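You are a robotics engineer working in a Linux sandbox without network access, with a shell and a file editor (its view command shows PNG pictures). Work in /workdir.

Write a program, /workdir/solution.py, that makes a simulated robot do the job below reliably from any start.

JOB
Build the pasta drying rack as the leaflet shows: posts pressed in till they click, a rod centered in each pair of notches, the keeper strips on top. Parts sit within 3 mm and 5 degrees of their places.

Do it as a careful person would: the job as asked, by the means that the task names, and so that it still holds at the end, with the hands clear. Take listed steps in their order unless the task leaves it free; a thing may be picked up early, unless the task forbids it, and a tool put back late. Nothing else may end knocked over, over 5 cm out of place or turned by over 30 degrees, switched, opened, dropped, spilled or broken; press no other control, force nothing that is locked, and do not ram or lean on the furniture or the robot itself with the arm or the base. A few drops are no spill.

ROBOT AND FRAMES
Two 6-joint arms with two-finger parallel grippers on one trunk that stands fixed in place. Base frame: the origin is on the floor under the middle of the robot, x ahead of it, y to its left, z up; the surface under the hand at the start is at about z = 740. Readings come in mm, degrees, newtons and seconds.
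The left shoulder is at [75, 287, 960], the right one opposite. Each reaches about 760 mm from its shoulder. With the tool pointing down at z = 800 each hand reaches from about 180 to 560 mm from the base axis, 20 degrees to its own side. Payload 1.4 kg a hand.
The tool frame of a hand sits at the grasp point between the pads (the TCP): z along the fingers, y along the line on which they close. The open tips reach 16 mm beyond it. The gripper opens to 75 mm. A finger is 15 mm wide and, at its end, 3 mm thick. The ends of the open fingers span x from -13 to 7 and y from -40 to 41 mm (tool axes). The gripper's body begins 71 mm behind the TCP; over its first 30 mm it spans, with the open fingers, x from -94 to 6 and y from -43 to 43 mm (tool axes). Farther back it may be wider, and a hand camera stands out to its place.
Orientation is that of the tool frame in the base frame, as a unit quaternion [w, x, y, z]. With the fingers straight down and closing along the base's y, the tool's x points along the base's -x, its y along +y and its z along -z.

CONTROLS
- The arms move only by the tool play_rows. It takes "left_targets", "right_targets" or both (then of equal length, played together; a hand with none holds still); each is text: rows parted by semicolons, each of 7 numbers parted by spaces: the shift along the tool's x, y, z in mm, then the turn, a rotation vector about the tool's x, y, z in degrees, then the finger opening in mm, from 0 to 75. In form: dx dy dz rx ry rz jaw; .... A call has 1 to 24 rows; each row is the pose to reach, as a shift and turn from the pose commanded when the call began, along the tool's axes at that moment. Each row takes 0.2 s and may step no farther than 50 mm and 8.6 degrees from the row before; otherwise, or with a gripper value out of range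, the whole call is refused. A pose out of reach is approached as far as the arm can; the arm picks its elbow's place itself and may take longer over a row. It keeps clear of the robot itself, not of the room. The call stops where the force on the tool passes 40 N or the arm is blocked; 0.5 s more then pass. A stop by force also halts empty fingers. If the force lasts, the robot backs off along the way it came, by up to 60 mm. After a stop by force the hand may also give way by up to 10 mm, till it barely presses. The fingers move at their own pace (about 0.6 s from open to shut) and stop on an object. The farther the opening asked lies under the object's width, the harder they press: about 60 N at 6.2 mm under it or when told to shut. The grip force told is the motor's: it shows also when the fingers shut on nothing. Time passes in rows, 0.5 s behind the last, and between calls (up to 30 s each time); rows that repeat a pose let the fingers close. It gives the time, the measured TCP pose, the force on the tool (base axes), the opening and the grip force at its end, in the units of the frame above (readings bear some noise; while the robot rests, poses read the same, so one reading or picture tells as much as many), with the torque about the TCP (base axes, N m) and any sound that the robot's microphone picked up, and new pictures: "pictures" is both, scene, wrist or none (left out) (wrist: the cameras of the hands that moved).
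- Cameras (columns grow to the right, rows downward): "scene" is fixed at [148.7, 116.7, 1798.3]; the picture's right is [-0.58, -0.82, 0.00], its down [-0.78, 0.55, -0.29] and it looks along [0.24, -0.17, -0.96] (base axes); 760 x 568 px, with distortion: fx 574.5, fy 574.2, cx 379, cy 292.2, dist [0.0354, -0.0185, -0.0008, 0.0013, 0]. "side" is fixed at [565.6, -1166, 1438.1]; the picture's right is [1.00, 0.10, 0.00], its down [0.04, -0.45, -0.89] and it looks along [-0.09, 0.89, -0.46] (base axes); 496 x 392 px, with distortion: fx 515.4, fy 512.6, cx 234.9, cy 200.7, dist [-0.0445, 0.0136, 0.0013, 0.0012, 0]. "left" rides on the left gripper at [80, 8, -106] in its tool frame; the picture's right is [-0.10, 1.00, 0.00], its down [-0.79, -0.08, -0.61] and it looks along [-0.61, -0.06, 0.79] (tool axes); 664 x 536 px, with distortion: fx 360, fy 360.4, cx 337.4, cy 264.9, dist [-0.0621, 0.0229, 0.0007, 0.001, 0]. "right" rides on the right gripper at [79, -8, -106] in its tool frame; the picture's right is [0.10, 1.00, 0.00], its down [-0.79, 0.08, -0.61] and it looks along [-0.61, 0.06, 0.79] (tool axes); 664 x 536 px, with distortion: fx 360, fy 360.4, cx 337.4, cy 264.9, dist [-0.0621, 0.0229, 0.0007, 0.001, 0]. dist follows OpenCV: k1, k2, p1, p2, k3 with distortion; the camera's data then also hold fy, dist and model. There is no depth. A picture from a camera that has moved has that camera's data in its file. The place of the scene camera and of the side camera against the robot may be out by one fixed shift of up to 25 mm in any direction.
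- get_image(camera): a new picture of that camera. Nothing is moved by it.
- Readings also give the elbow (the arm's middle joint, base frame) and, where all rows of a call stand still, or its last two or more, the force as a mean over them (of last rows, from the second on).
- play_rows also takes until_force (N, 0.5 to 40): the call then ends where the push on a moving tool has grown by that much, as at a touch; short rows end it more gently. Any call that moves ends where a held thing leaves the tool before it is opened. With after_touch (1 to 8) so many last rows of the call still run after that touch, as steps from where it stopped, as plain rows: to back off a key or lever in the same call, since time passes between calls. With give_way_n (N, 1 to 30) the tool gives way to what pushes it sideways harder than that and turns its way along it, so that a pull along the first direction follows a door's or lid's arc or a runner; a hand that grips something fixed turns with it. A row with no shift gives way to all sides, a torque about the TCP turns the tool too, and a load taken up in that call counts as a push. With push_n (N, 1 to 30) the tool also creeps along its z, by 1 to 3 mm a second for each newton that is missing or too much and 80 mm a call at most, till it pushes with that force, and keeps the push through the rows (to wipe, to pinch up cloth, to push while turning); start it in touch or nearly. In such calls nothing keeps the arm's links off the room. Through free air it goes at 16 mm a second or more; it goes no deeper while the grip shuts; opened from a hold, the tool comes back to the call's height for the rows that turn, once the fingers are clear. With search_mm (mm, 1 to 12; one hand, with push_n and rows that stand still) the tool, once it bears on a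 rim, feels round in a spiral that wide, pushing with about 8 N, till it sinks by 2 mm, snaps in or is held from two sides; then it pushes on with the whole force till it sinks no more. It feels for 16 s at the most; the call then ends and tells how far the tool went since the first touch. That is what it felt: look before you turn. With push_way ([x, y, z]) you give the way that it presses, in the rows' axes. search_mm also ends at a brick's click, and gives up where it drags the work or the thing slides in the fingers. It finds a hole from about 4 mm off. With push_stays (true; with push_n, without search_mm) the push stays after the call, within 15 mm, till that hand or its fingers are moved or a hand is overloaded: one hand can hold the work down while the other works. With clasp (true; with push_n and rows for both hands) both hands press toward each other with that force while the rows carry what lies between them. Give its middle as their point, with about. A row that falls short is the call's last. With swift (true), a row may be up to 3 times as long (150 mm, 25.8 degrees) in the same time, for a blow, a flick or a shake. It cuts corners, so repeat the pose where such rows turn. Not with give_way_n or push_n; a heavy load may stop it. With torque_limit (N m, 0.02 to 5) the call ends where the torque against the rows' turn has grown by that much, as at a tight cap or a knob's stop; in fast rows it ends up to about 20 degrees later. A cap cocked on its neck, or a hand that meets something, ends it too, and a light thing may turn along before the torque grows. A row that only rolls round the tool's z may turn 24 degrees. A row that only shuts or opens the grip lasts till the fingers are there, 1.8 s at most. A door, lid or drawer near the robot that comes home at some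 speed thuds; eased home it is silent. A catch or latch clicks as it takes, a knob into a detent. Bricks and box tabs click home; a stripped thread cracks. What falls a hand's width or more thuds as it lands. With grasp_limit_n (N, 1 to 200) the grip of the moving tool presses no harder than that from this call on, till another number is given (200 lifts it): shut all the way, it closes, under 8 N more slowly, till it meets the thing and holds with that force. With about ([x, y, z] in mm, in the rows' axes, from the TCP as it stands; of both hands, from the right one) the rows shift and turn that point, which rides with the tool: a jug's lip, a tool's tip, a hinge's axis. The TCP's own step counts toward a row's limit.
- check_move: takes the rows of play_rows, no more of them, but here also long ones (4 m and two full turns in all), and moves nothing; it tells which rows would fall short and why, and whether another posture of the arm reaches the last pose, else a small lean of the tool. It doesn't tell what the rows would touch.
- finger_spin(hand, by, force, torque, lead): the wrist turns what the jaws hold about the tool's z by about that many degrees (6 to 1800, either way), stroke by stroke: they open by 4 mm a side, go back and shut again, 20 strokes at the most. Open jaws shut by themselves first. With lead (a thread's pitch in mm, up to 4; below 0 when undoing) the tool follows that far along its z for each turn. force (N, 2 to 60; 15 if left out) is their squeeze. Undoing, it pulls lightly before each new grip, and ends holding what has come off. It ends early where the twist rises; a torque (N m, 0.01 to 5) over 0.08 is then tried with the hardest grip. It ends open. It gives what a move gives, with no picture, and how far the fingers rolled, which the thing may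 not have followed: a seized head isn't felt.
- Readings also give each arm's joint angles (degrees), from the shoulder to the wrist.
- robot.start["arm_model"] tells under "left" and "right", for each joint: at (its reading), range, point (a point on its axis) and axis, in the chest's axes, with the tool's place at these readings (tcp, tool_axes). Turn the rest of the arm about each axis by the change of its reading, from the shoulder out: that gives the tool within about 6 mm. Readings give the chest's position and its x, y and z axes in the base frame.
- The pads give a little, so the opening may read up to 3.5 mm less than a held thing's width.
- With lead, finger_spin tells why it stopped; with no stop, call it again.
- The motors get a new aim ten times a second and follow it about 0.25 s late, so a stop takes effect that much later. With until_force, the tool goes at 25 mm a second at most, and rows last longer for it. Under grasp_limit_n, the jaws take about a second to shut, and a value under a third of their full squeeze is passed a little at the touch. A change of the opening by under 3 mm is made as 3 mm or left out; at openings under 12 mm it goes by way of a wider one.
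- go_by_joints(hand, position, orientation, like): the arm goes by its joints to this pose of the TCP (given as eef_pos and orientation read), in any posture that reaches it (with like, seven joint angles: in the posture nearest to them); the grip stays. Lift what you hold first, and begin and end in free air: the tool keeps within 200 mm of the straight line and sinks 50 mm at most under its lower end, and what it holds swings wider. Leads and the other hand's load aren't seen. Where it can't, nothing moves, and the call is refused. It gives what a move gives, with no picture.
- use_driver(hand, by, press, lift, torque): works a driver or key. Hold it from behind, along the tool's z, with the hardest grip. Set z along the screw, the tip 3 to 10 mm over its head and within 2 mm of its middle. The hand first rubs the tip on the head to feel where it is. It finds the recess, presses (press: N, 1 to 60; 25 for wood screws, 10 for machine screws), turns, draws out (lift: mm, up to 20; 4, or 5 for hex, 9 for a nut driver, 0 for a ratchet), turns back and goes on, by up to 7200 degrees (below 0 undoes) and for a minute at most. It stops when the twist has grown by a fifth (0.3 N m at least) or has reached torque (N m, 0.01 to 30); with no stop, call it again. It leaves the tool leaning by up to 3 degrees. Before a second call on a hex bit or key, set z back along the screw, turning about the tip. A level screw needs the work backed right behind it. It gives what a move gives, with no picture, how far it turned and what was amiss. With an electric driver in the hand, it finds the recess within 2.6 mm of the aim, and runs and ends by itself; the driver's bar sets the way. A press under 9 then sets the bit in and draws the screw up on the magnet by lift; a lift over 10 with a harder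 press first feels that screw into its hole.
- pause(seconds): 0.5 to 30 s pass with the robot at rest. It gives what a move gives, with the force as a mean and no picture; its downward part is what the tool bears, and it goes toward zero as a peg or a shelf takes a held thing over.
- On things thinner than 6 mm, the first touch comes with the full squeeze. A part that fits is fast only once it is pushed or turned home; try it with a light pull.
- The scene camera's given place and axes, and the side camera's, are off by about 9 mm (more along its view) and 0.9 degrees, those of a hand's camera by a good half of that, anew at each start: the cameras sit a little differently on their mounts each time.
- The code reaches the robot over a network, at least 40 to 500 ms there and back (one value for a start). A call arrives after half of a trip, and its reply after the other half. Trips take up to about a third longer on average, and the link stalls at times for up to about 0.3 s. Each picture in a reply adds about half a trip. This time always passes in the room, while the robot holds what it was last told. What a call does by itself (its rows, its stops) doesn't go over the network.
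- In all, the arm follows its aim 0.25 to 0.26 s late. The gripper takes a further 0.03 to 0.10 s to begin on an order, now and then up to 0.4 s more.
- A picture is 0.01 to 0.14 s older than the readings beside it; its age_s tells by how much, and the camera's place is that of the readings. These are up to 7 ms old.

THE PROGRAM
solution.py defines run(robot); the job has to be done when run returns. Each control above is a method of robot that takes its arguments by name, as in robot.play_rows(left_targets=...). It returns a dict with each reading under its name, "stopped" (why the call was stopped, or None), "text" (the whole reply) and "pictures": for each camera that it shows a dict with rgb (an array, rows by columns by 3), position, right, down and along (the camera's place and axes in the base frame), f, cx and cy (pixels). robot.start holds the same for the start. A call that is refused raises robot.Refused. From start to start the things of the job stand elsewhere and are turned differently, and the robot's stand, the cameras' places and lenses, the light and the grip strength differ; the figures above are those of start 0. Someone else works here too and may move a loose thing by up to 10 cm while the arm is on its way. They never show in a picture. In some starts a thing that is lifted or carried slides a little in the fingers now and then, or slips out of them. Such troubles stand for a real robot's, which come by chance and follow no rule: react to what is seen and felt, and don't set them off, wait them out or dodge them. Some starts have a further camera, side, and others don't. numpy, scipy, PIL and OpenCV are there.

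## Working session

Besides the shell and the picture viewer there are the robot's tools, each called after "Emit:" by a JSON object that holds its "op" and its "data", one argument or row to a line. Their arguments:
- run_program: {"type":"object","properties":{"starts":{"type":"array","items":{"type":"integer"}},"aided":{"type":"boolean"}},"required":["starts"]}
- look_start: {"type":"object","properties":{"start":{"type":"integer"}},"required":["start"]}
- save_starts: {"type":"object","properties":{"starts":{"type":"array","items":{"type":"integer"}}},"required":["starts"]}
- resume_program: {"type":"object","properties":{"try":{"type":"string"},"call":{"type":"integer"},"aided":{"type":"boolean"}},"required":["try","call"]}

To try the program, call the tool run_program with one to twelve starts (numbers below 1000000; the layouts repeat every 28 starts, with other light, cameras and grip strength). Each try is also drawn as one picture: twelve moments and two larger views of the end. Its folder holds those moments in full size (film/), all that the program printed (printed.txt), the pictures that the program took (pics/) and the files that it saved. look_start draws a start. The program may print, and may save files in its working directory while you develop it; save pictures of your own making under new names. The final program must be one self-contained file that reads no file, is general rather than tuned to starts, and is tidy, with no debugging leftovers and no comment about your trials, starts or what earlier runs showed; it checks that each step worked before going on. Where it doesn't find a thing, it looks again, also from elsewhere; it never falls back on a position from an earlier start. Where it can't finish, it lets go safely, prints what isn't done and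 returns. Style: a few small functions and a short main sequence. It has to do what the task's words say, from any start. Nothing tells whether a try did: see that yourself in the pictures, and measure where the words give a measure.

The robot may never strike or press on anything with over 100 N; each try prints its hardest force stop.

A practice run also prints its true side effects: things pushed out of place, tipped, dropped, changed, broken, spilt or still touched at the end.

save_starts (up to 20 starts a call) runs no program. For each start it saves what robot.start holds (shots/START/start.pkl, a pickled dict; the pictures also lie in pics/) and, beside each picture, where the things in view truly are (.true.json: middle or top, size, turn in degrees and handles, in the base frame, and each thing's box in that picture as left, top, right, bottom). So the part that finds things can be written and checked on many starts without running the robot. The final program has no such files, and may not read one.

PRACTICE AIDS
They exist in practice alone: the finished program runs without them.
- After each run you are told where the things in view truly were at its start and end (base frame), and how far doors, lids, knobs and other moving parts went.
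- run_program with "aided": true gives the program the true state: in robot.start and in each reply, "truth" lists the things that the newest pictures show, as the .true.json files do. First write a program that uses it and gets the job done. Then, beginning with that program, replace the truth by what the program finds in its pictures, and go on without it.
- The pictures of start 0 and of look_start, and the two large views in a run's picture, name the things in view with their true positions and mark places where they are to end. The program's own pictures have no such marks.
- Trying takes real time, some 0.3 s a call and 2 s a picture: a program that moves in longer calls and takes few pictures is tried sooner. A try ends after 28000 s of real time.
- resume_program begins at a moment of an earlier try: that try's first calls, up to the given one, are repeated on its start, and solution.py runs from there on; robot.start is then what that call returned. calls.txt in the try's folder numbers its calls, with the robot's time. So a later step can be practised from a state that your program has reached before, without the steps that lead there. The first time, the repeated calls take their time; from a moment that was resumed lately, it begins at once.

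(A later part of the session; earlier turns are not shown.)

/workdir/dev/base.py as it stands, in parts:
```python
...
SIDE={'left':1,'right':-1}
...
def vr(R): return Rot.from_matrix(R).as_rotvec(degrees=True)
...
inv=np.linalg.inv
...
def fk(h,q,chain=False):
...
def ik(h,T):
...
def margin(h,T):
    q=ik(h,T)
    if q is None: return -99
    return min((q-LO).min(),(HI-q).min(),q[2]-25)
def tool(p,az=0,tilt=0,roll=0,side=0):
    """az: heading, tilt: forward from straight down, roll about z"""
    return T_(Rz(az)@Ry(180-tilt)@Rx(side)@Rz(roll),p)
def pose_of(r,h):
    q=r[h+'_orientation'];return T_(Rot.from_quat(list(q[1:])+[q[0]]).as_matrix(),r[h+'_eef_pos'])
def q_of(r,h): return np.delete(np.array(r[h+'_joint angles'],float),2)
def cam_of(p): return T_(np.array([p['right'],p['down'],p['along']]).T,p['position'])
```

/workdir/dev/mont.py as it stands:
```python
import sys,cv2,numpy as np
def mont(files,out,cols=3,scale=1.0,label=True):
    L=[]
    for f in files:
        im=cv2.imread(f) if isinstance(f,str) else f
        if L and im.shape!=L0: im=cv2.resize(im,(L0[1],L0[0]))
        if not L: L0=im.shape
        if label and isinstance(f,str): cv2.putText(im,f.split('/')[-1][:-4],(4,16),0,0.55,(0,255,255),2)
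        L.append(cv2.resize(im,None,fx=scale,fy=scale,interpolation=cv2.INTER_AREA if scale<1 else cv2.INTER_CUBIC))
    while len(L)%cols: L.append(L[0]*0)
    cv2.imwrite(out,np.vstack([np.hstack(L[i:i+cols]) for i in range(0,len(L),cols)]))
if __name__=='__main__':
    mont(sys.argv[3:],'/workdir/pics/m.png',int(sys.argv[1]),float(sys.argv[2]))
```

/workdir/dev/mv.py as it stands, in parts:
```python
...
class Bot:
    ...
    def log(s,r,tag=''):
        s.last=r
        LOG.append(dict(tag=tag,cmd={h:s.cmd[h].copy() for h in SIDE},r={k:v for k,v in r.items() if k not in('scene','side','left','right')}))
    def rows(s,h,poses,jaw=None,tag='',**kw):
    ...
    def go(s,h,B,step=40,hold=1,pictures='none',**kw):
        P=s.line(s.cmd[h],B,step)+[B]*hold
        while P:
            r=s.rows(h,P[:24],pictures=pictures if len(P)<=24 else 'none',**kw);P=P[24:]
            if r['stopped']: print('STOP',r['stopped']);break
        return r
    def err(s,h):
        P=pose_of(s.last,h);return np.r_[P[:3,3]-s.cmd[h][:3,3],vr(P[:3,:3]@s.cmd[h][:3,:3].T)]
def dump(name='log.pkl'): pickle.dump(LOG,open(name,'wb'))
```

View /workdir/pics/m.png

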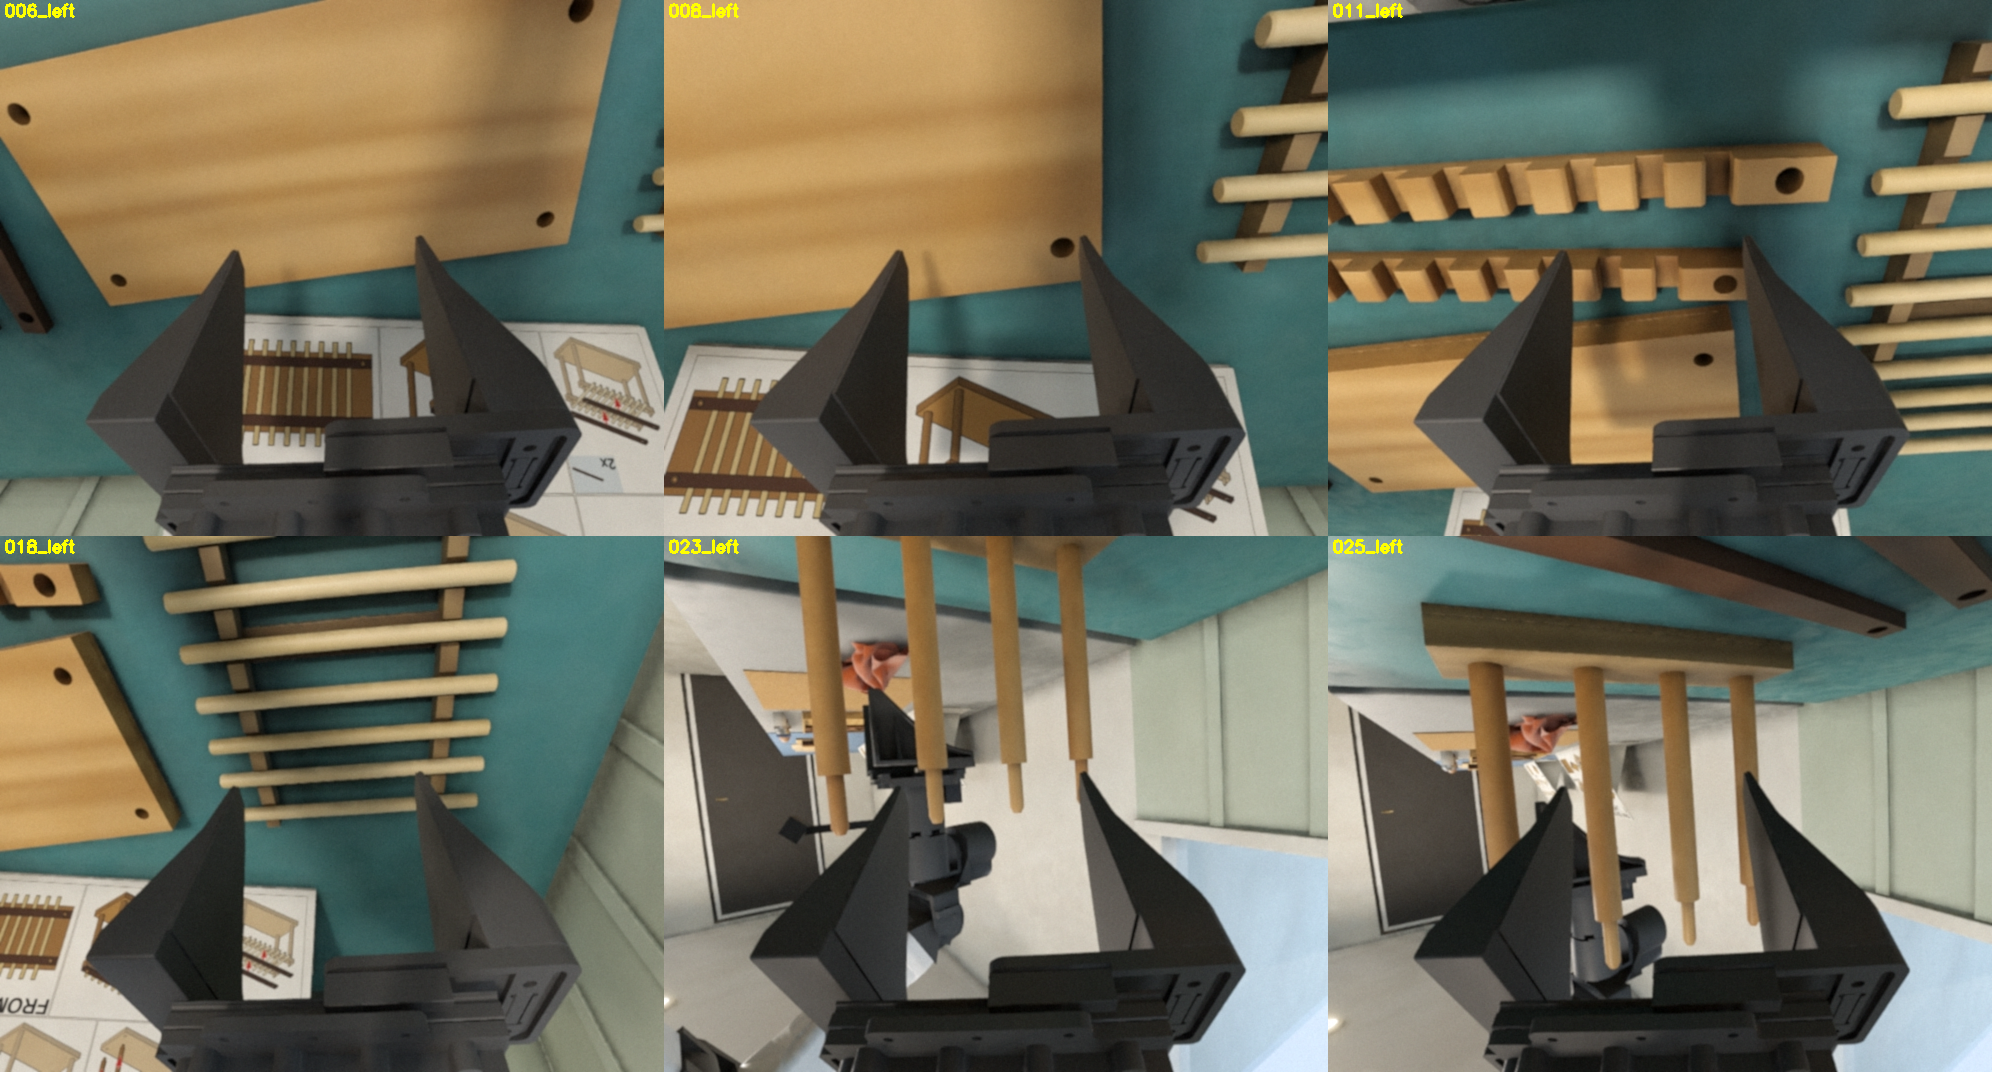

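```bash
cd /workdir/runs/003_start10/pics; python3 -c "
import cv2,numpy as np
a=cv2.imread('012_left.png');b=cv2.imread('011_left.png');c=cv2.imread('023_left.png');d=cv2.imread('008_left.png')
f=lambda im,x,y,w,h,s:cv2.resize(im[y:y+h,x:x+w],None,fx=s,fy=s,interpolation=cv2.INTER_CUBIC)
cv2.imwrite('/workdir/pics/m.png',np.vstack([np.hstack([f(b,270,120,250,100,4),f(c,110,210,250,100,4)]),np.hstack([f(a,0,150,664,266,1000/664)[:400,:1000],f(d,340,200,125,50,8)[:400]])]))"
```

```text
(no output)
```

View /workdir/pics/m.png

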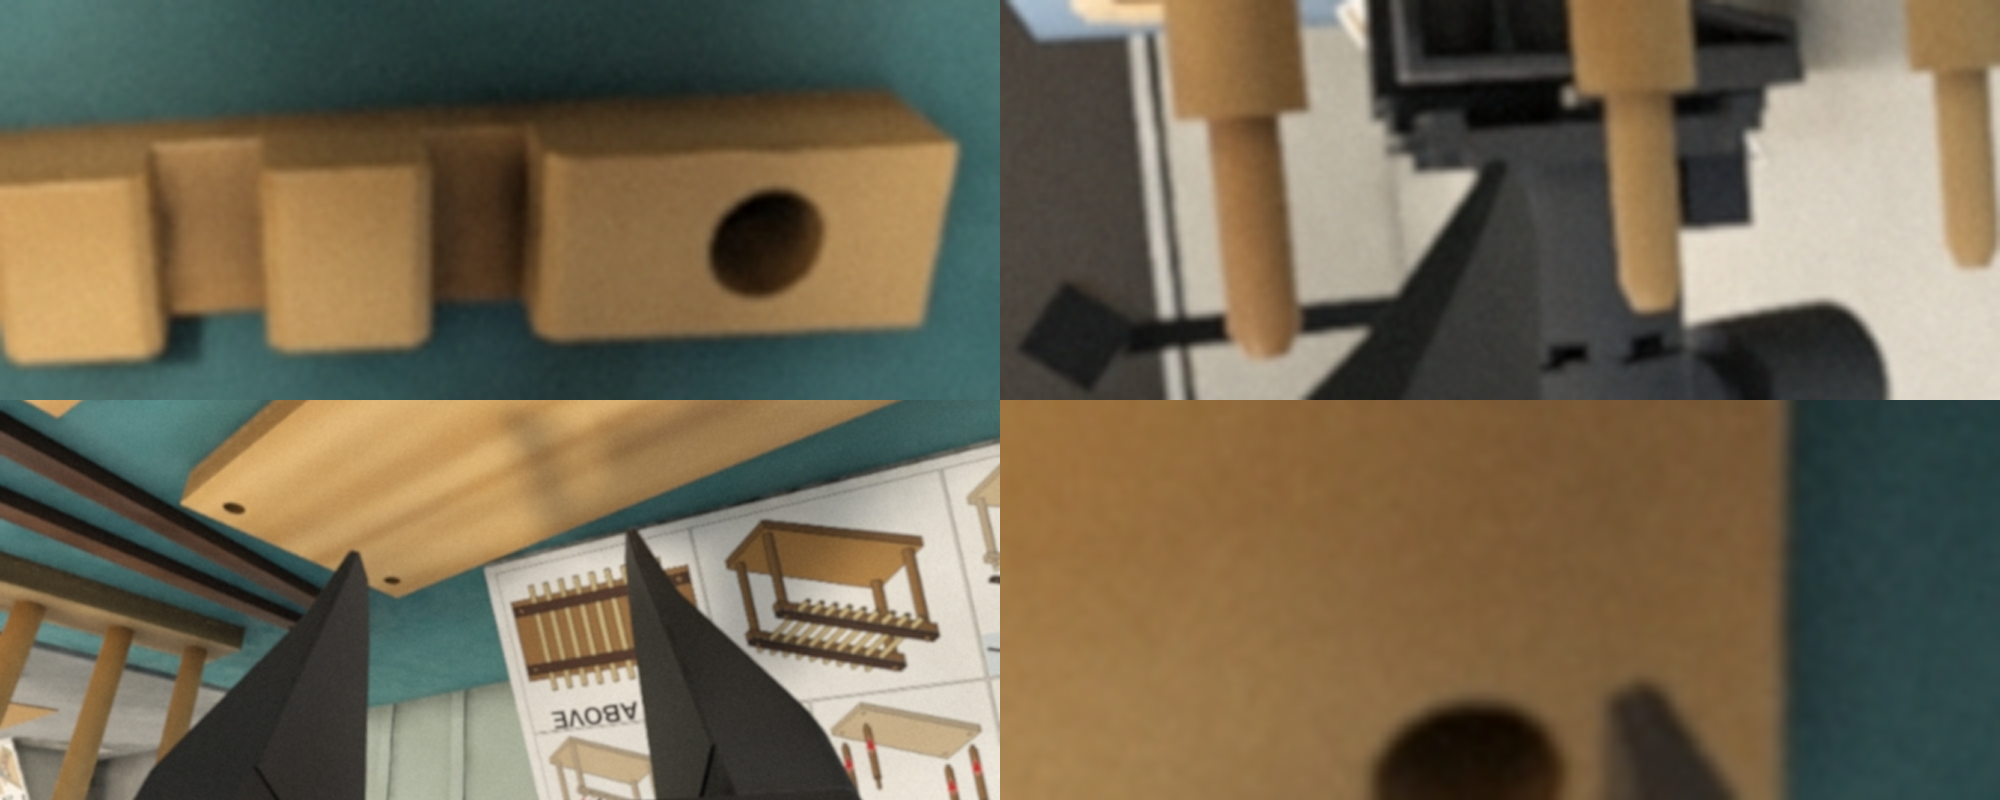

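```bash
cd /workdir/dev && cat > geo.py <<'E'
from base import *
import cv2,json,glob
from scipy.optimize import least_squares
def proj(pic,C,X):
    Y=(np.atleast_2d(X)-C[:3,3])@C[:3,:3];x=Y[:,0]/Y[:,2];y=Y[:,1]/Y[:,2]
    k1,k2,p1,p2,_=pic['dist'];r2=x*x+y*y;k=1+k1*r2+k2*r2*r2
    return np.c_[pic['cx']+pic['f']*(x*k+2*p1*x*y+p2*(r2+2*x*x)),pic['cy']+pic['fy']*(y*k+p1*(r2+2*y*y)+2*p2*x*y)]
def rays(pic,uv):
    K=np.array([[pic['f'],0,pic['cx']],[0,pic['fy'],pic['cy']],[0,0,1]])
    n=cv2.undistortPoints(np.array(uv,float).reshape(-1,1,2),K,np.array(pic['dist'],float)).reshape(-1,2)
    return np.c_[n,np.ones(len(n))]
def onz(pic,C,uv,z):
    d=rays(pic,uv)@C[:3,:3].T
    return C[:3,3]+d*((z-C[2,3])/d[:,2])[:,None]
def rect(pic,C,T,xs,ys):
    X,Y=np.meshgrid(xs,ys);P=np.c_[X.ravel(),Y.ravel(),0*X.ravel()]@T[:3,:3].T+T[:3,3]
    uv=proj(pic,C,P).reshape(*X.shape,2).astype(np.float32)
    return cv2.remap(pic['rgb'],uv[...,0],uv[...,1],cv2.INTER_CUBIC)
def load(run): return pickle.load(open(glob.glob(f'/workdir/runs/{run}*/log.pkl')[0],'rb'))
def save(im,name='m'): cv2.imwrite(f'/workdir/pics/{name}.png',im[...,::-1])
E
cat > t.py <<'E'
from geo import *
L=load('003')
for e in L:
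    r=e['r']
    if 'left' in r['pictures']:
        p=r['pictures']['left'];D=inv(pose_of(r,'left'))@cam_of(p);print(D[:3,3],vr(D[:3,:3]),p['age_s'])
# fingertip positions across starts
ims=[]
for s in range(12):
    d=pickle.load(open(f'../shots/{s}/start.pkl','rb'))
    p=d['pictures']['left'];C=inv(pose_of(d,'left'))@cam_of(p)
    im=cv2.resize(p['rgb'][210:300,200:480],None,fx=2,fy=2,interpolation=cv2.INTER_CUBIC)
    for uv in proj(p,C,np.array([[0,-37.5,16],[0,37.5,16],[0,0,0]])): cv2.circle(im,(int((uv[0]-200+.5)*2),int((uv[1]-210+.5)*2)),2,(255,0,0),-1)
    ims.append(im)
save(np.vstack([np.hstack(ims[i:i+3]) for i in range(0,12,3)]))
E
python3 t.py
```

```text
[  79.09    8.82 -106.63] [-28.64 -31.31  91.88] 0.025
[  78.92    8.86 -107.  ] [-28.5  -31.37  91.81] 0.04
[  79.29    8.84 -106.99] [-28.53 -31.27  91.86] 0.015
[  79.3     8.55 -106.96] [-28.68 -31.34  91.83] 0.022
[  79.06    9.02 -106.96] [-28.56 -31.35  91.88] 0.02
[  79.19    8.5  -107.17] [-28.59 -31.25  91.87] 0.027
[  78.95    8.99 -106.92] [-28.58 -31.39  91.83] 0.026
[  79.69    8.92 -106.81] [-28.53 -31.42  91.94] 0.03
[  80.31    8.02 -106.91] [-28.4  -31.27  91.89] 0.046
[  78.54    8.77 -106.84] [-28.53 -31.48  91.74] 0.031
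[  79.17    8.89 -106.82] [-28.52 -31.41  91.81] 0.037
[  79.16    8.91 -107.17] [-28.56 -31.4   91.85] 0.033
[  79.21    8.98 -106.9 ] [-28.61 -31.4   91.78] 0.03
[  79.71    9.   -107.01] [-28.46 -31.37  91.86] 0.022
[  79.33    8.77 -107.26] [-28.34 -31.37  91.87] 0.029
[  79.23    8.82 -107.35] [-28.4  -31.34  91.88] 0.027
[  79.1     8.72 -107.12] [-28.31 -31.37  91.92] 0.034
[  79.85    8.38 -107.41] [-28.4  -31.32  91.93] 0.03
[  79.62    8.74 -107.48] [-28.4  -31.28  91.84] 0.016
[  78.88    8.98 -106.9 ] [-28.57 -31.36  91.9 ] 0.039
```

View /workdir/pics/m.png

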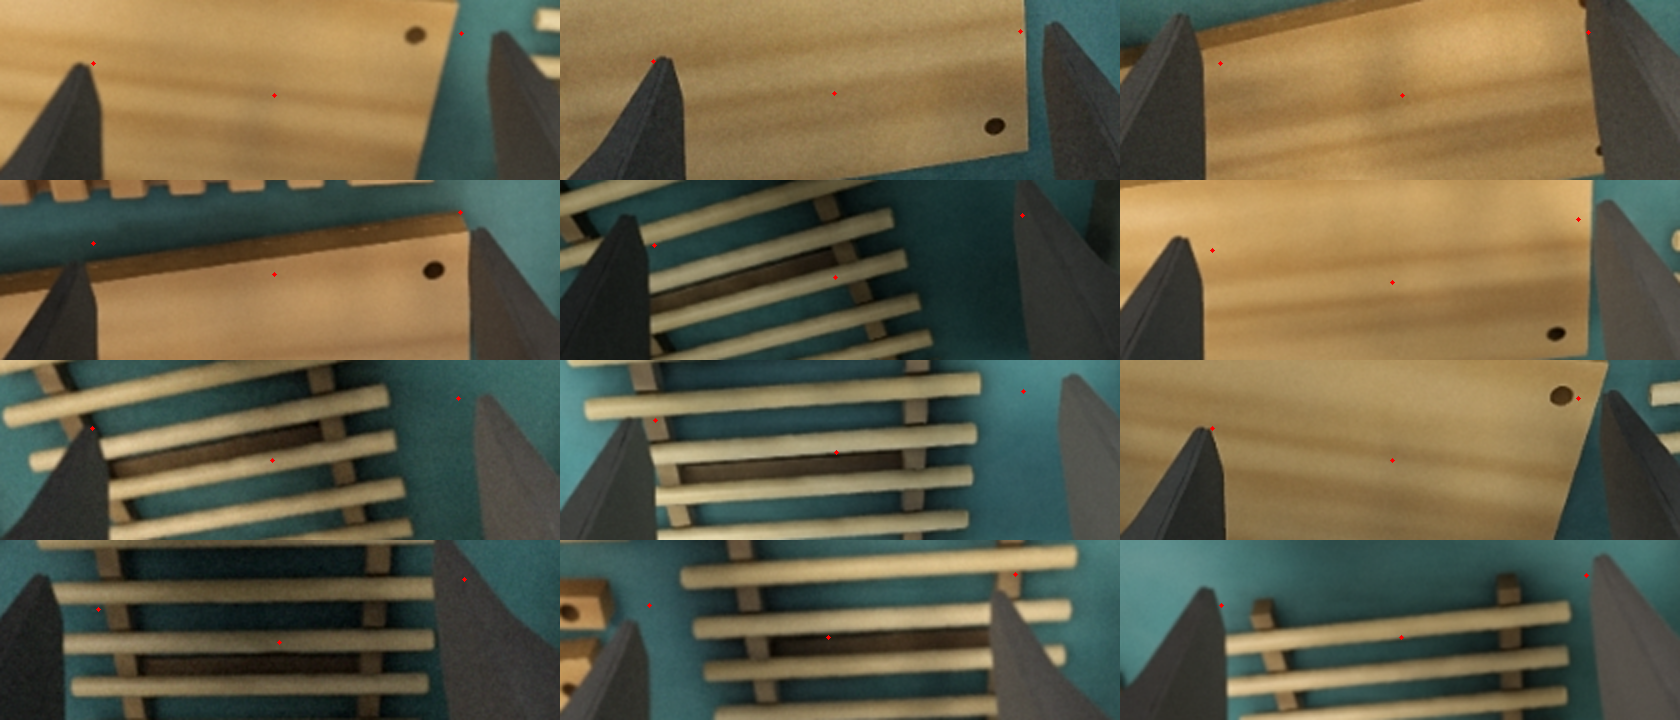

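```bash
cd /workdir/dev && cat >> base.py <<'E'
def jac(h,q):
    Ts=fk(h,q,True);s=SIDE[h];p=Ts[6][:3,3]
    ax=[-s*Ts[0][:3,2],Ts[1][:3,1],Ts[2][:3,1],Ts[3][:3,1],s*Ts[4][:3,2],-s*Ts[5][:3,0]]
    return np.array([np.r_[np.cross(a,p-T[:3,3]),a] for a,T in zip(ax,Ts)]).T
E
cat > e2.py <<'E'

def run(robot):
    b=Bot(robot)
    for h,s in (('left',1),('right',-1)):
        P=tool([400,300*s,1000],0,25)
        q=Rot.from_matrix(P[:3,:3]).as_quat()
        r=robot.go_by_joints(hand=h,position=list(P[:3,3]),orientation=[q[3],q[0],q[1],q[2]]);b.cmd[h]=P;b.log(r,'gbj');print(r['text'][-300:],b.err(h))
    # friction: steps in joint space
    h='left';q0=ik(h,b.cmd[h])
    for d in [3,3.2,3.4,3.6,3.8,3.6,3.4,3.2,3.0,2.8,2.6,2.4,2.2,2.0,1.8,1.6,1.8,2.0,2.2,2.4,2.6,2.8,3.0,3.2,3.4,-3,3,-3]:
        r=b.rows(h,[fk(h,q0+d)]*3,tag='fr',pictures='none')
        print(d,ik(h,pose_of(r,h))-q0-d,jac(h,q0).T@np.r_[np.array(r['left_contact_force'])/1000,r['left_wrist_torque']])
    for h,s in (('left',1),('right',-1)):
        o='right' if h=='left' else 'left'
        b.go(o,tool([300,-480*s,1060],-20*s,35))
        b.go(h,tool([440,60*s+60,1000],-20*s,20))
        b.go(h,tool([470,60,830],0,0))
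        for j in (75,55,35,15,0,75): b.rows(h,[b.cmd[h]]*4,jaw=j,tag='jaw',pictures='wrist')
        b.go(h,tool([440,60,930],0,0))
        rng=np.random.default_rng(1)
        n=0
        while n<30:
            az=rng.uniform(-50,10)*s;t=rng.uniform(-10,40);ro=rng.uniform(-90,90);sd=rng.uniform(-25,25)
            P=tool([0,0,0],az,t,ro,sd);d=P[:3,:3]@[-.61,0,.79]
            if d[2]>-.5: continue
            zc=rng.uniform(1000,1150);c=np.array([440,60,767])+rng.uniform(-40,40,3)*[1,1,0]
            d2=P[:3,:3]@[-.35,0,.93]
            P[:3,3]=c-d2*(zc-767)/-d2[2]-P[:3,:3]@[80,0,-106]
            if margin(h,P)<6 or P[2,3]<880 or P[1,3]<-120 or P[0,3]>540: continue
            qa=ik(h,b.cmd[h]);qb=ik(h,P);m=int(np.ceil(max(np.abs(qb-qa)*[1.6,1.6,1.6,1.3,1,1])/5))
            path=[fk(h,qa+(qb-qa)*k/m) for k in range(1,m+1)]
            if min(p[2,3] for p in path)<860 or m>22 or max(np.linalg.norm(vr(a[:3,:3].T@c[:3,:3])) for a,c in zip([b.cmd[h]]+path,path))>8.5: continue
            r=b.rows(h,path+[P]*2,pictures='wrist',tag='cal');n+=1
            if n%5==0:
                dq=rng.choice([-1,1],6)*3
                for sg in (1,-1):
                    b.rows(h,[fk(h,qb+sg*dq/2),fk(h,qb+sg*dq),fk(h,qb+sg*dq),fk(h,qb+sg*dq/2),P,P,P],pictures='wrist',tag='back')
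        b.go(h,tool([400,60*s+60,1000],0,20))
    # look at each other
    b.go('right',tool([420,-100,1000],30,20));b.go('left',tool([330,150,1050],-80,50),pictures='wrist',tag='look')
    b.go('right',tool([420,-100,1000],30,20,90));b.go('left',tool([330,150,1050],-80,50),pictures='both',tag='look')
    dump()
E
cat base.py mv.py e2.py > ../solution.py
```

```text
(no output)
```

Emit:
{"op": "run_program", "data": {
  "starts": [1]
}}

```text
start 1: the program crashed; ended at 3 s after 3 calls; force stops 0; side effects: none; picture: runs/004_start1/film.png
truly, at the start (base frame, mm): pasta rack base middle [443.0, 60.0, 753.0], turned -89.0 degrees; notched rail middle [315.0, 38.0, 751.0], turned -89.0 degrees; keeper strip middle [399.0, -185.0, 746.0], turned -2.0 degrees; notched rail middle [241.0, 37.0, 751.0], turned -90.0 degrees; keeper strip middle [477.0, -275.0, 746.0], turned -7.0 degrees; drying rod middle [233.0, 422.0, 758.0], turned -85.0 degrees; drying rod middle [268.0, 426.0, 758.0], turned -85.0 degrees; drying rod middle [303.0, 429.0, 758.0], turned -85.0 degrees; drying rod middle [338.0, 432.0, 758.0], turned -85.0 degrees; drying rod middle [370.0, 435.0, 758.0], turned -85.0 degrees; drying rod middle [407.0, 438.0, 758.0], turned -85.0 degrees; drying rod middle [442.0, 442.0, 758.0], turned -85.0 degrees; drying rod middle [475.0, 445.0, 758.0], turned -85.0 degrees; drying rod middle [512.0, 448.0, 758.0], turned -85.0 degrees; rack post middle [266.0, -367.0, 872.0], turned -95.0 degrees; rack post middle [336.0, -373.0, 872.0], turned -95.0 degrees
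truly, at the end (base frame, mm): pasta rack base middle [443.0, 60.0, 753.0], turned -89.0 degrees; notched rail middle [315.0, 38.0, 751.0], turned -89.0 degrees; keeper strip middle [399.0, -185.0, 746.0], turned -2.0 degrees; notched rail middle [241.0, 37.0, 751.0], turned -90.0 degrees; keeper strip middle [477.0, -275.0, 746.0], turned -7.0 degrees; drying rod middle [233.0, 422.0, 758.0], turned -85.0 degrees; drying rod middle [268.0, 426.0, 758.0], turned -85.0 degrees; drying rod middle [303.0, 429.0, 758.0], turned -85.0 degrees; drying rod middle [338.0, 432.0, 758.0], turned -85.0 degrees; drying rod middle [370.0, 435.0, 758.0], turned -85.0 degrees; drying rod middle [407.0, 438.0, 758.0], turned -85.0 degrees; drying rod middle [442.0, 442.0, 758.0], turned -85.0 degrees; drying rod middle [475.0, 445.0, 758.0], turned -85.0 degrees; drying rod middle [512.0, 448.0, 758.0], turned -85.0 degrees; rack post middle [266.0, -367.0, 872.0], turned -95.0 degrees; rack post middle [336.0, -373.0, 872.0], turned -95.0 degrees
, -1.0]
right_wrist_torque: [0.01, 0.02, 0.03]
right_gripper_width: 75.0
right_finger_force: 0.0
right_joint angles: [43.5, 15.9, 0.0, 80.8, 82.7, 89.4, 43.1]
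right_elbow: [127.0, -236.1, 1213.8]
chest position: [0.0, 0.0, 960.1]
chest axes: [[1.0, 0.0001, 0.0], [-0.0001, 1.0, 0.0], [0.0, 0.0, 1.0]] [ 0.4  -0.4  -2.   -0.05  0.99  0.22]
, 1.1, 0.1]
right_wrist_torque: [0.01, 0.0, -0.11]
right_gripper_width: 75.0
right_finger_force: 0.0
right_joint angles: [0.2, 2.2, 0.0, 98.9, 54.5, 90.2, 0.4]
right_elbow: [90.0, -300.0, 1224.0]
chest position: [0.0, 0.0, 960.1]
chest axes: [[1.0, -0.0001, 0.0], [0.0001, 1.0, 0.0], [0.0, 0.0, 1.0]] [ 1.6   0.7  -1.2  -0.04  0.51 -0.36]
Traceback (most recent call last):
  File "solution.py", line 99, in run
    r=b.rows(h,[fk(h,q0+d)]*3,tag='fr',pictures='none')
  File "solution.py", line 72, in rows
    r=s.r.play_rows(**{h+'_targets':'; '.join(out)},**kw)
Refused: row 1 steps farther than a row can; nothing moved
```

```bash
cd /workdir/dev && sed -i 's/r=b.rows(h,\[fk(h,q0+d)\]\*3,tag/r=b.rows(h,b.line(b.cmd[h],fk(h,q0+d))+[fk(h,q0+d)]*2,tag/; s/b.rows(h,\[fk(h,qb+sg\*dq\/2),fk(h,qb+sg\*dq),fk(h,qb+sg\*dq),fk(h,qb+sg\*dq\/2),P,P,P\]/b.rows(h,[fk(h,qb+sg*dq*k\/3) for k in (1,2,3,3,2,1)]+[P,P,P]/' e2.py && cat base.py mv.py e2.py > ../solution.py
```

```text
(no output)
```

Emit:
{"op": "run_program", "data": {
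  "starts": [1],
  "aided": true
}}

```text
start 1: the program crashed; ended at 227 s after 93 calls; force stops 0; side effects: none; picture: runs/005_start1/film.png
truly, at the start (base frame, mm): pasta rack base middle [443.0, 60.0, 753.0], turned -89.0 degrees; notched rail middle [315.0, 38.0, 751.0], turned -89.0 degrees; keeper strip middle [399.0, -185.0, 746.0], turned -2.0 degrees; notched rail middle [241.0, 37.0, 751.0], turned -90.0 degrees; keeper strip middle [477.0, -275.0, 746.0], turned -7.0 degrees; drying rod middle [233.0, 422.0, 758.0], turned -85.0 degrees; drying rod middle [268.0, 426.0, 758.0], turned -85.0 degrees; drying rod middle [303.0, 429.0, 758.0], turned -85.0 degrees; drying rod middle [338.0, 432.0, 758.0], turned -85.0 degrees; drying rod middle [370.0, 435.0, 758.0], turned -85.0 degrees; drying rod middle [407.0, 438.0, 758.0], turned -85.0 degrees; drying rod middle [442.0, 442.0, 758.0], turned -85.0 degrees; drying rod middle [475.0, 445.0, 758.0], turned -85.0 degrees; drying rod middle [512.0, 448.0, 758.0], turned -85.0 degrees; rack post middle [266.0, -367.0, 872.0], turned -95.0 degrees; rack post middle [336.0, -373.0, 872.0], turned -95.0 degrees
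truly, at the end (base frame, mm): pasta rack base middle [443.0, 60.0, 753.0], turned -89.0 degrees; notched rail middle [315.0, 38.0, 751.0], turned -89.0 degrees; keeper strip middle [399.0, -185.0, 746.0], turned -2.0 degrees; notched rail middle [241.0, 37.0, 751.0], turned -90.0 degrees; keeper strip middle [477.0, -275.0, 746.0], turned -7.0 degrees; drying rod middle [233.0, 422.0, 758.0], turned -85.0 degrees; drying rod middle [268.0, 426.0, 758.0], turned -85.0 degrees; drying rod middle [303.0, 429.0, 758.0], turned -85.0 degrees; drying rod middle [338.0, 432.0, 758.0], turned -85.0 degrees; drying rod middle [370.0, 435.0, 758.0], turned -85.0 degrees; drying rod middle [407.0, 438.0, 758.0], turned -85.0 degrees; drying rod middle [442.0, 442.0, 758.0], turned -85.0 degrees; drying rod middle [475.0, 445.0, 758.0], turned -85.0 degrees; drying rod middle [512.0, 448.0, 758.0], turned -85.0 degrees; rack post middle [266.0, -367.0, 872.0], turned -95.0 degrees; rack post middle [336.0, -373.0, 872.0], turned -95.0 degrees
38 -0.67 -0.63 -0.23] [-0.23  0.04 -0.14 -0.2   0.11 -0.07]
3.6 [ 0.12 -0.56 -0.26 -0.68 -0.29 -0.11] [-0.27 -0.3  -0.27 -0.07  0.1  -0.12]
3.8 [-0.05 -0.48 -0.26 -0.53 -0.4  -0.15] [-0.26 -0.34 -0.36 -0.11  0.09 -0.1 ]
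3.6 [ 0.11 -0.33 -0.03 -0.32 -0.32  0.03] [-0.19  0.46  0.72  0.33  0.05  0.02]
3.4 [ 0.1  -0.13  0.12 -0.08 -0.16  0.14] [-0.14  0.03  0.38  0.32  0.05  0.06]
3.2 [0.23 0.04 0.23 0.12 0.02 0.26] [ 0.26  0.52  1.28  0.81 -0.11  0.04]
3.0 [0.05 0.23 0.15 0.25 0.06 0.33] [-0.02  0.68  1.3   0.7   0.02  0.04]
2.8 [0.27 0.47 0.04 0.59 0.27 0.54] [ 0.04  0.41  0.85  0.52 -0.05  0.08]
2.6 [0.3  0.62 0.22 0.52 0.53 0.33] [ 0.13  0.56  0.47  0.09 -0.07  0.09]
2.4 [0.33 0.7  0.48 0.53 0.46 0.38] [ 0.44  0.22 -0.81 -0.8  -0.13  0.16]
2.2 [0.29 0.95 0.26 0.61 0.51 0.36] [ 0.21  0.98  0.94  0.23 -0.07  0.07]
2.0 [0.18 0.9  0.43 0.51 0.75 0.22] [ 0.26  0.27 -0.16 -0.33 -0.07  0.06]
1.8 [0.15 0.94 0.54 0.58 0.52 0.02] [0.01 0.65 0.5  0.02 0.05 0.07]
1.6 [0.11 1.11 0.6  0.59 0.36 0.27] [ 0.14  0.69  0.47 -0.02 -0.01  0.02]
1.8 [0.06 0.87 0.38 0.46 0.19 0.1 ] [ 0.04  0.38  0.16 -0.1  -0.04  0.  ]
2.0 [-0.16  0.7   0.18  0.24 -0.   -0.01] [ 0.07 -0.1  -0.57 -0.39  0.   -0.01]
2.2 [-0.28  0.48  0.04 -0.01 -0.2  -0.25] [ 0.12 -0.05 -0.1  -0.05 -0.08 -0.02]
2.4 [-0.35  0.26 -0.14 -0.21 -0.37 -0.43] [-0.07  0.35  0.02 -0.22  0.04 -0.01]
2.6 [-0.15  0.06 -0.31 -0.31 -0.36 -0.38] [-0.34 -0.12 -0.3  -0.23  0.11 -0.05]
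2.8 [-0.25 -0.2  -0.37 -0.47 -0.63 -0.35] [-0.19 -0.22 -0.12 -0.01  0.06 -0.06]
3.0 [-0.17 -0.3  -0.51 -0.47 -0.42 -0.33] [-0.37 -0.32 -0.9  -0.65  0.14 -0.1 ]
3.2 [-0.17 -0.47 -0.47 -0.44 -0.34 -0.25] [ 0.   -0.63 -0.75 -0.25 -0.06 -0.04]
3.4 [-0.32 -0.59 -0.59 -0.47 -0.68 -0.48] [-0.22 -0.48 -0.41 -0.06  0.06 -0.06]
-3 [0.3  0.86 0.69 0.22 0.63 0.38] [ 0.48  0.23 -0.3  -0.37 -0.23  0.12]
3 [-0.28 -0.73 -0.21 -0.68 -0.44 -0.45] [-0.04 -0.14 -0.3  -0.25 -0.05 -0.03]
-3 [-0.11  1.04 -0.18  1.18  0.23  0.2 ] [ 0.41  0.85  0.7   0.09 -0.17  0.11]
Traceback (most recent call last):
  File "solution.py", line 118, in run
    qa=ik(h,b.cmd[h]);qb=ik(h,P);m=int(np.ceil(max(np.abs(qb-qa)*[1.6,1.6,1.6,1.3,1,1])/5))
                                                          ~~^~~
TypeError: unsupported operand type(s) for -: 'float' and 'NoneType'
```

```bash
cd /workdir/dev && cat >> mv.py <<'E'
def run(robot):
    try: main(robot)
    finally: dump()
E
sed -i 's/^def run/def main/; s/b.go(h,tool(\[470,60,830\],0,0))/b.go(h,tool([440,60-60*(s<0),830],-40*s,0))/; s/b.go(h,tool(\[440,60,930\],0,0))/b.go(h,tool([420,60-60*(s<0),930],-40*s,10))/; s/^        print(d,ik.*$//' e2.py && sed -i "s/r=b.rows(h,b.line(b.cmd\[h\],fk(h,q0+d))+\[fk(h,q0+d)\]\*2,tag='fr',pictures='none')/r=b.rows(h,b.line(b.cmd[h],fk(h,q0+d))+[fk(h,q0+d)]*2,tag='fr',pictures='wrist')/" e2.py && cat base.py mv.py e2.py > ../solution.py
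```

```text
(no output)
```

Emit:
{"op": "run_program", "data": {
  "starts": [1],
  "aided": true
}}

```text
start 1: the program ran to its end; ended at 384 s after 140 calls; force stops 0; side effects: none; picture: runs/006_start1/film.png
truly, at the start (base frame, mm): pasta rack base middle [443.0, 60.0, 753.0], turned -89.0 degrees; notched rail middle [315.0, 38.0, 751.0], turned -89.0 degrees; keeper strip middle [399.0, -185.0, 746.0], turned -2.0 degrees; notched rail middle [241.0, 37.0, 751.0], turned -90.0 degrees; keeper strip middle [477.0, -275.0, 746.0], turned -7.0 degrees; drying rod middle [233.0, 422.0, 758.0], turned -85.0 degrees; drying rod middle [268.0, 426.0, 758.0], turned -85.0 degrees; drying rod middle [303.0, 429.0, 758.0], turned -85.0 degrees; drying rod middle [338.0, 432.0, 758.0], turned -85.0 degrees; drying rod middle [370.0, 435.0, 758.0], turned -85.0 degrees; drying rod middle [407.0, 438.0, 758.0], turned -85.0 degrees; drying rod middle [442.0, 442.0, 758.0], turned -85.0 degrees; drying rod middle [475.0, 445.0, 758.0], turned -85.0 degrees; drying rod middle [512.0, 448.0, 758.0], turned -85.0 degrees; rack post middle [266.0, -367.0, 872.0], turned -95.0 degrees; rack post middle [336.0, -373.0, 872.0], turned -95.0 degrees
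truly, at the end (base frame, mm): pasta rack base middle [443.0, 60.0, 753.0], turned -89.0 degrees; notched rail middle [315.0, 38.0, 751.0], turned -89.0 degrees; keeper strip middle [399.0, -185.0, 746.0], turned -2.0 degrees; notched rail middle [241.0, 37.0, 751.0], turned -90.0 degrees; keeper strip middle [477.0, -275.0, 746.0], turned -7.0 degrees; drying rod middle [233.0, 422.0, 758.0], turned -85.0 degrees; drying rod middle [268.0, 426.0, 758.0], turned -85.0 degrees; drying rod middle [303.0, 429.0, 758.0], turned -85.0 degrees; drying rod middle [338.0, 432.0, 758.0], turned -85.0 degrees; drying rod middle [370.0, 435.0, 758.0], turned -85.0 degrees; drying rod middle [407.0, 438.0, 758.0], turned -85.0 degrees; drying rod middle [442.0, 442.0, 758.0], turned -85.0 degrees; drying rod middle [475.0, 445.0, 758.0], turned -85.0 degrees; drying rod middle [512.0, 448.0, 758.0], turned -85.0 degrees; rack post middle [266.0, -367.0, 872.0], turned -95.0 degrees; rack post middle [336.0, -373.0, 872.0], turned -95.0 degrees
, -0.9]
right_wrist_torque: [0.01, 0.03, 0.03]
right_gripper_width: 75.0
right_finger_force: 0.0
right_joint angles: [43.5, 15.9, 0.0, 80.8, 82.7, 89.4, 43.1]
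right_elbow: [127.0, -236.1, 1213.8]
chest position: [0.0, 0.0, 960.1]
chest axes: [[1.0, 0.0001, 0.0], [-0.0001, 1.0, 0.0], [0.0, 0.0, 1.0]] [ 0.7   0.1  -1.7   0.04  0.76  0.36]
, 1.2, 1.6]
right_wrist_torque: [0.0, 0.03, -0.11]
right_gripper_width: 75.0
right_finger_force: 0.0
right_joint angles: [0.2, 2.1, 0.0, 99.0, 54.4, 90.2, 0.5]
right_elbow: [89.0, -300.0, 1224.0]
chest position: [0.0, 0.0, 960.1]
chest axes: [[1.0, -0.0001, 0.0], [0.0001, 1.0, 0.0], [0.0, 0.0, 1.0]] [ 1.3   0.9  -0.7   0.07  0.51 -0.34]
```

```bash
cd /workdir/dev; cat > t.py <<'E'
from geo import *
L=load('006')
D0=np.mean([inv(pose_of(e['r'],'left'))@cam_of(e['r']['pictures']['left']) for e in L if e['tag']=='fr'],0)
D0[:3,:3]=Rot.from_matrix(D0[:3,:3]).as_matrix()
q0=ik('left',L[0]['cmd']['left'])
for e in L:
    r=e['r']
    if e['tag']=='fr':
        qc=ik('left',e['cmd']['left']);C=cam_of(r['pictures']['left']);C[:3,:3]=Rot.from_matrix(C[:3,:3]).as_matrix()
        print('%.1f'%(qc-q0)[0],q_of(r,'left')-qc,ik('left',C@inv(D0))-qc, (fk('left',q_of(r,'left'))[:3,3]-r['left_eef_pos']))
ims=[e['r']['pictures'][h]['rgb'] for e in L if e['tag']=='jaw' for h in e['r']['pictures']]
lk=[e['r']['pictures']['left']['rgb'] for e in L if e['tag']=='look']
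from mont import mont
mont([i[...,::-1] for i in [ims[0],ims[2],ims[4],ims[6]]+lk],'../pics/m.png',3)
E
python3 t.py
```

```text
3.0 [-0.   -0.29 -0.64 -0.77 -0.5  -0.2 ] [ 0.01 -0.25 -0.66 -0.7  -0.49 -0.13] [ 0.22 -0.06  0.34]
3.2 [-0.3  -0.19 -0.54 -0.67 -0.7  -0.4 ] [-0.25 -0.25 -0.53 -0.7  -0.69 -0.35] [-0.3   0.43 -0.16]
3.4 [-0.1  -0.39 -0.34 -0.77 -0.2  -0.2 ] [-0.07 -0.4  -0.27 -0.86 -0.23 -0.19] [-0.1   0.45  0.02]
3.6 [-0.   -0.59 -0.24 -0.77 -0.3  -0.1 ] [ 0.04 -0.56 -0.23 -0.73 -0.32 -0.13] [0.26 0.39 0.29]
3.8 [-0.2  -0.39 -0.24 -0.37 -0.5  -0.2 ] [-0.15 -0.41 -0.3  -0.32 -0.53 -0.16] [ 0.03  0.33 -0.13]
3.6 [-0.   -0.19 -0.04 -0.17 -0.4  -0.  ] [ 0.02 -0.22 -0.11 -0.11 -0.34 -0.  ] [ 0.02 -0.16 -0.34]
3.4 [ 0.    0.01  0.06  0.03 -0.2   0.2 ] [ 0.02 -0.04  0.09  0.05 -0.17  0.14] [ 0.22 -0.    0.13]
3.2 [ 0.2   0.21 -0.14  0.23  0.    0.3 ] [ 0.16  0.16 -0.15  0.32  0.02  0.32] [ 0.23 -0.23 -0.07]
3.0 [0.1  0.41 0.06 0.23 0.2  0.1 ] [0.12 0.37 0.02 0.26 0.18 0.13] [-0.07  0.27 -0.39]
2.8 [0.3  0.51 0.16 0.43 0.3  0.3 ] [0.31 0.54 0.18 0.45 0.34 0.34] [ 0.16 -0.04  0.29]
2.6 [0.1  0.71 0.26 0.53 0.3  0.5 ] [0.16 0.76 0.19 0.57 0.33 0.46] [-0.02  0.04  0.19]
2.4 [0.1  0.91 0.26 0.73 0.3  0.3 ] [0.12 0.91 0.21 0.74 0.32 0.31] [-0.02 -0.07 -0.06]
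2.2 [0.2  1.01 0.26 0.63 0.5  0.2 ] [0.18 1.06 0.18 0.68 0.51 0.2 ] [ 0.04 -0.08 -0.14]
2.0 [-0.1   0.71  0.36  0.43  0.2   0.  ] [-0.04  0.71  0.31  0.46  0.21  0.04] [-0.09  0.2  -0.07]
1.8 [0.   0.71 0.46 0.43 0.4  0.2 ] [0.02 0.74 0.49 0.41 0.4  0.23] [-0.04  0.02  0.49]
1.6 [0.1  0.91 0.66 0.43 0.6  0.2 ] [0.16 0.9  0.7  0.42 0.57 0.24] [ 0.11  0.51 -0.1 ]
1.8 [0.2  0.51 0.46 0.13 0.5  0.1 ] [0.18 0.53 0.49 0.07 0.51 0.05] [-0.03  0.02  0.13]
2.0 [-0.1   0.31  0.26 -0.17  0.2  -0.1 ] [-0.17  0.32  0.32 -0.16  0.2  -0.14] [ 0.39 -0.22  0.28]
2.2 [-0.1   0.11  0.16 -0.37  0.1  -0.3 ] [-0.16  0.14  0.15 -0.39  0.08 -0.29] [-0.06 -0.05 -0.01]
2.4 [-0.3  -0.09 -0.04 -0.57 -0.1  -0.5 ] [-0.34 -0.07 -0.04 -0.58 -0.14 -0.49] [ 0.04 -0.05  0.09]
2.6 [-0.2  -0.29 -0.24 -0.47 -0.3  -0.6 ] [-0.2  -0.27 -0.2  -0.54 -0.27 -0.62] [-0.16  0.03  0.01]
2.8 [-0.2  -0.49 -0.14 -0.47 -0.5  -0.3 ] [-0.15 -0.45 -0.16 -0.53 -0.45 -0.33] [-0.25  0.12 -0.2 ]
3.0 [-0.2  -0.49 -0.34 -0.37 -0.3  -0.3 ] [-0.16 -0.53 -0.32 -0.36 -0.32 -0.32] [-0.17  0.17  0.03]
3.2 [-0.2  -0.59 -0.44 -0.47 -0.3  -0.3 ] [-0.19 -0.59 -0.5  -0.45 -0.32 -0.29] [-0.12  0.13 -0.22]
3.4 [-0.2  -0.59 -0.34 -0.57 -0.4  -0.4 ] [-0.13 -0.57 -0.31 -0.62 -0.39 -0.33] [ 0.12  0.13 -0.05]
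-3.0 [0.1  0.81 0.66 0.33 0.5  0.4 ] [0.16 0.84 0.76 0.25 0.52 0.42] [0.   0.32 0.29]
3.0 [-0.3  -0.69 -0.04 -0.77 -0.4  -0.4 ] [-0.22 -0.73 -0.1  -0.81 -0.34 -0.37] [-0.63  0.2  -0.3 ]
-3.0 [-0.2   0.91 -0.04  1.23  0.1   0.1 ] [-0.11  0.91 -0.01  1.12  0.14  0.09] [-0.2   0.1  -0.43]
```

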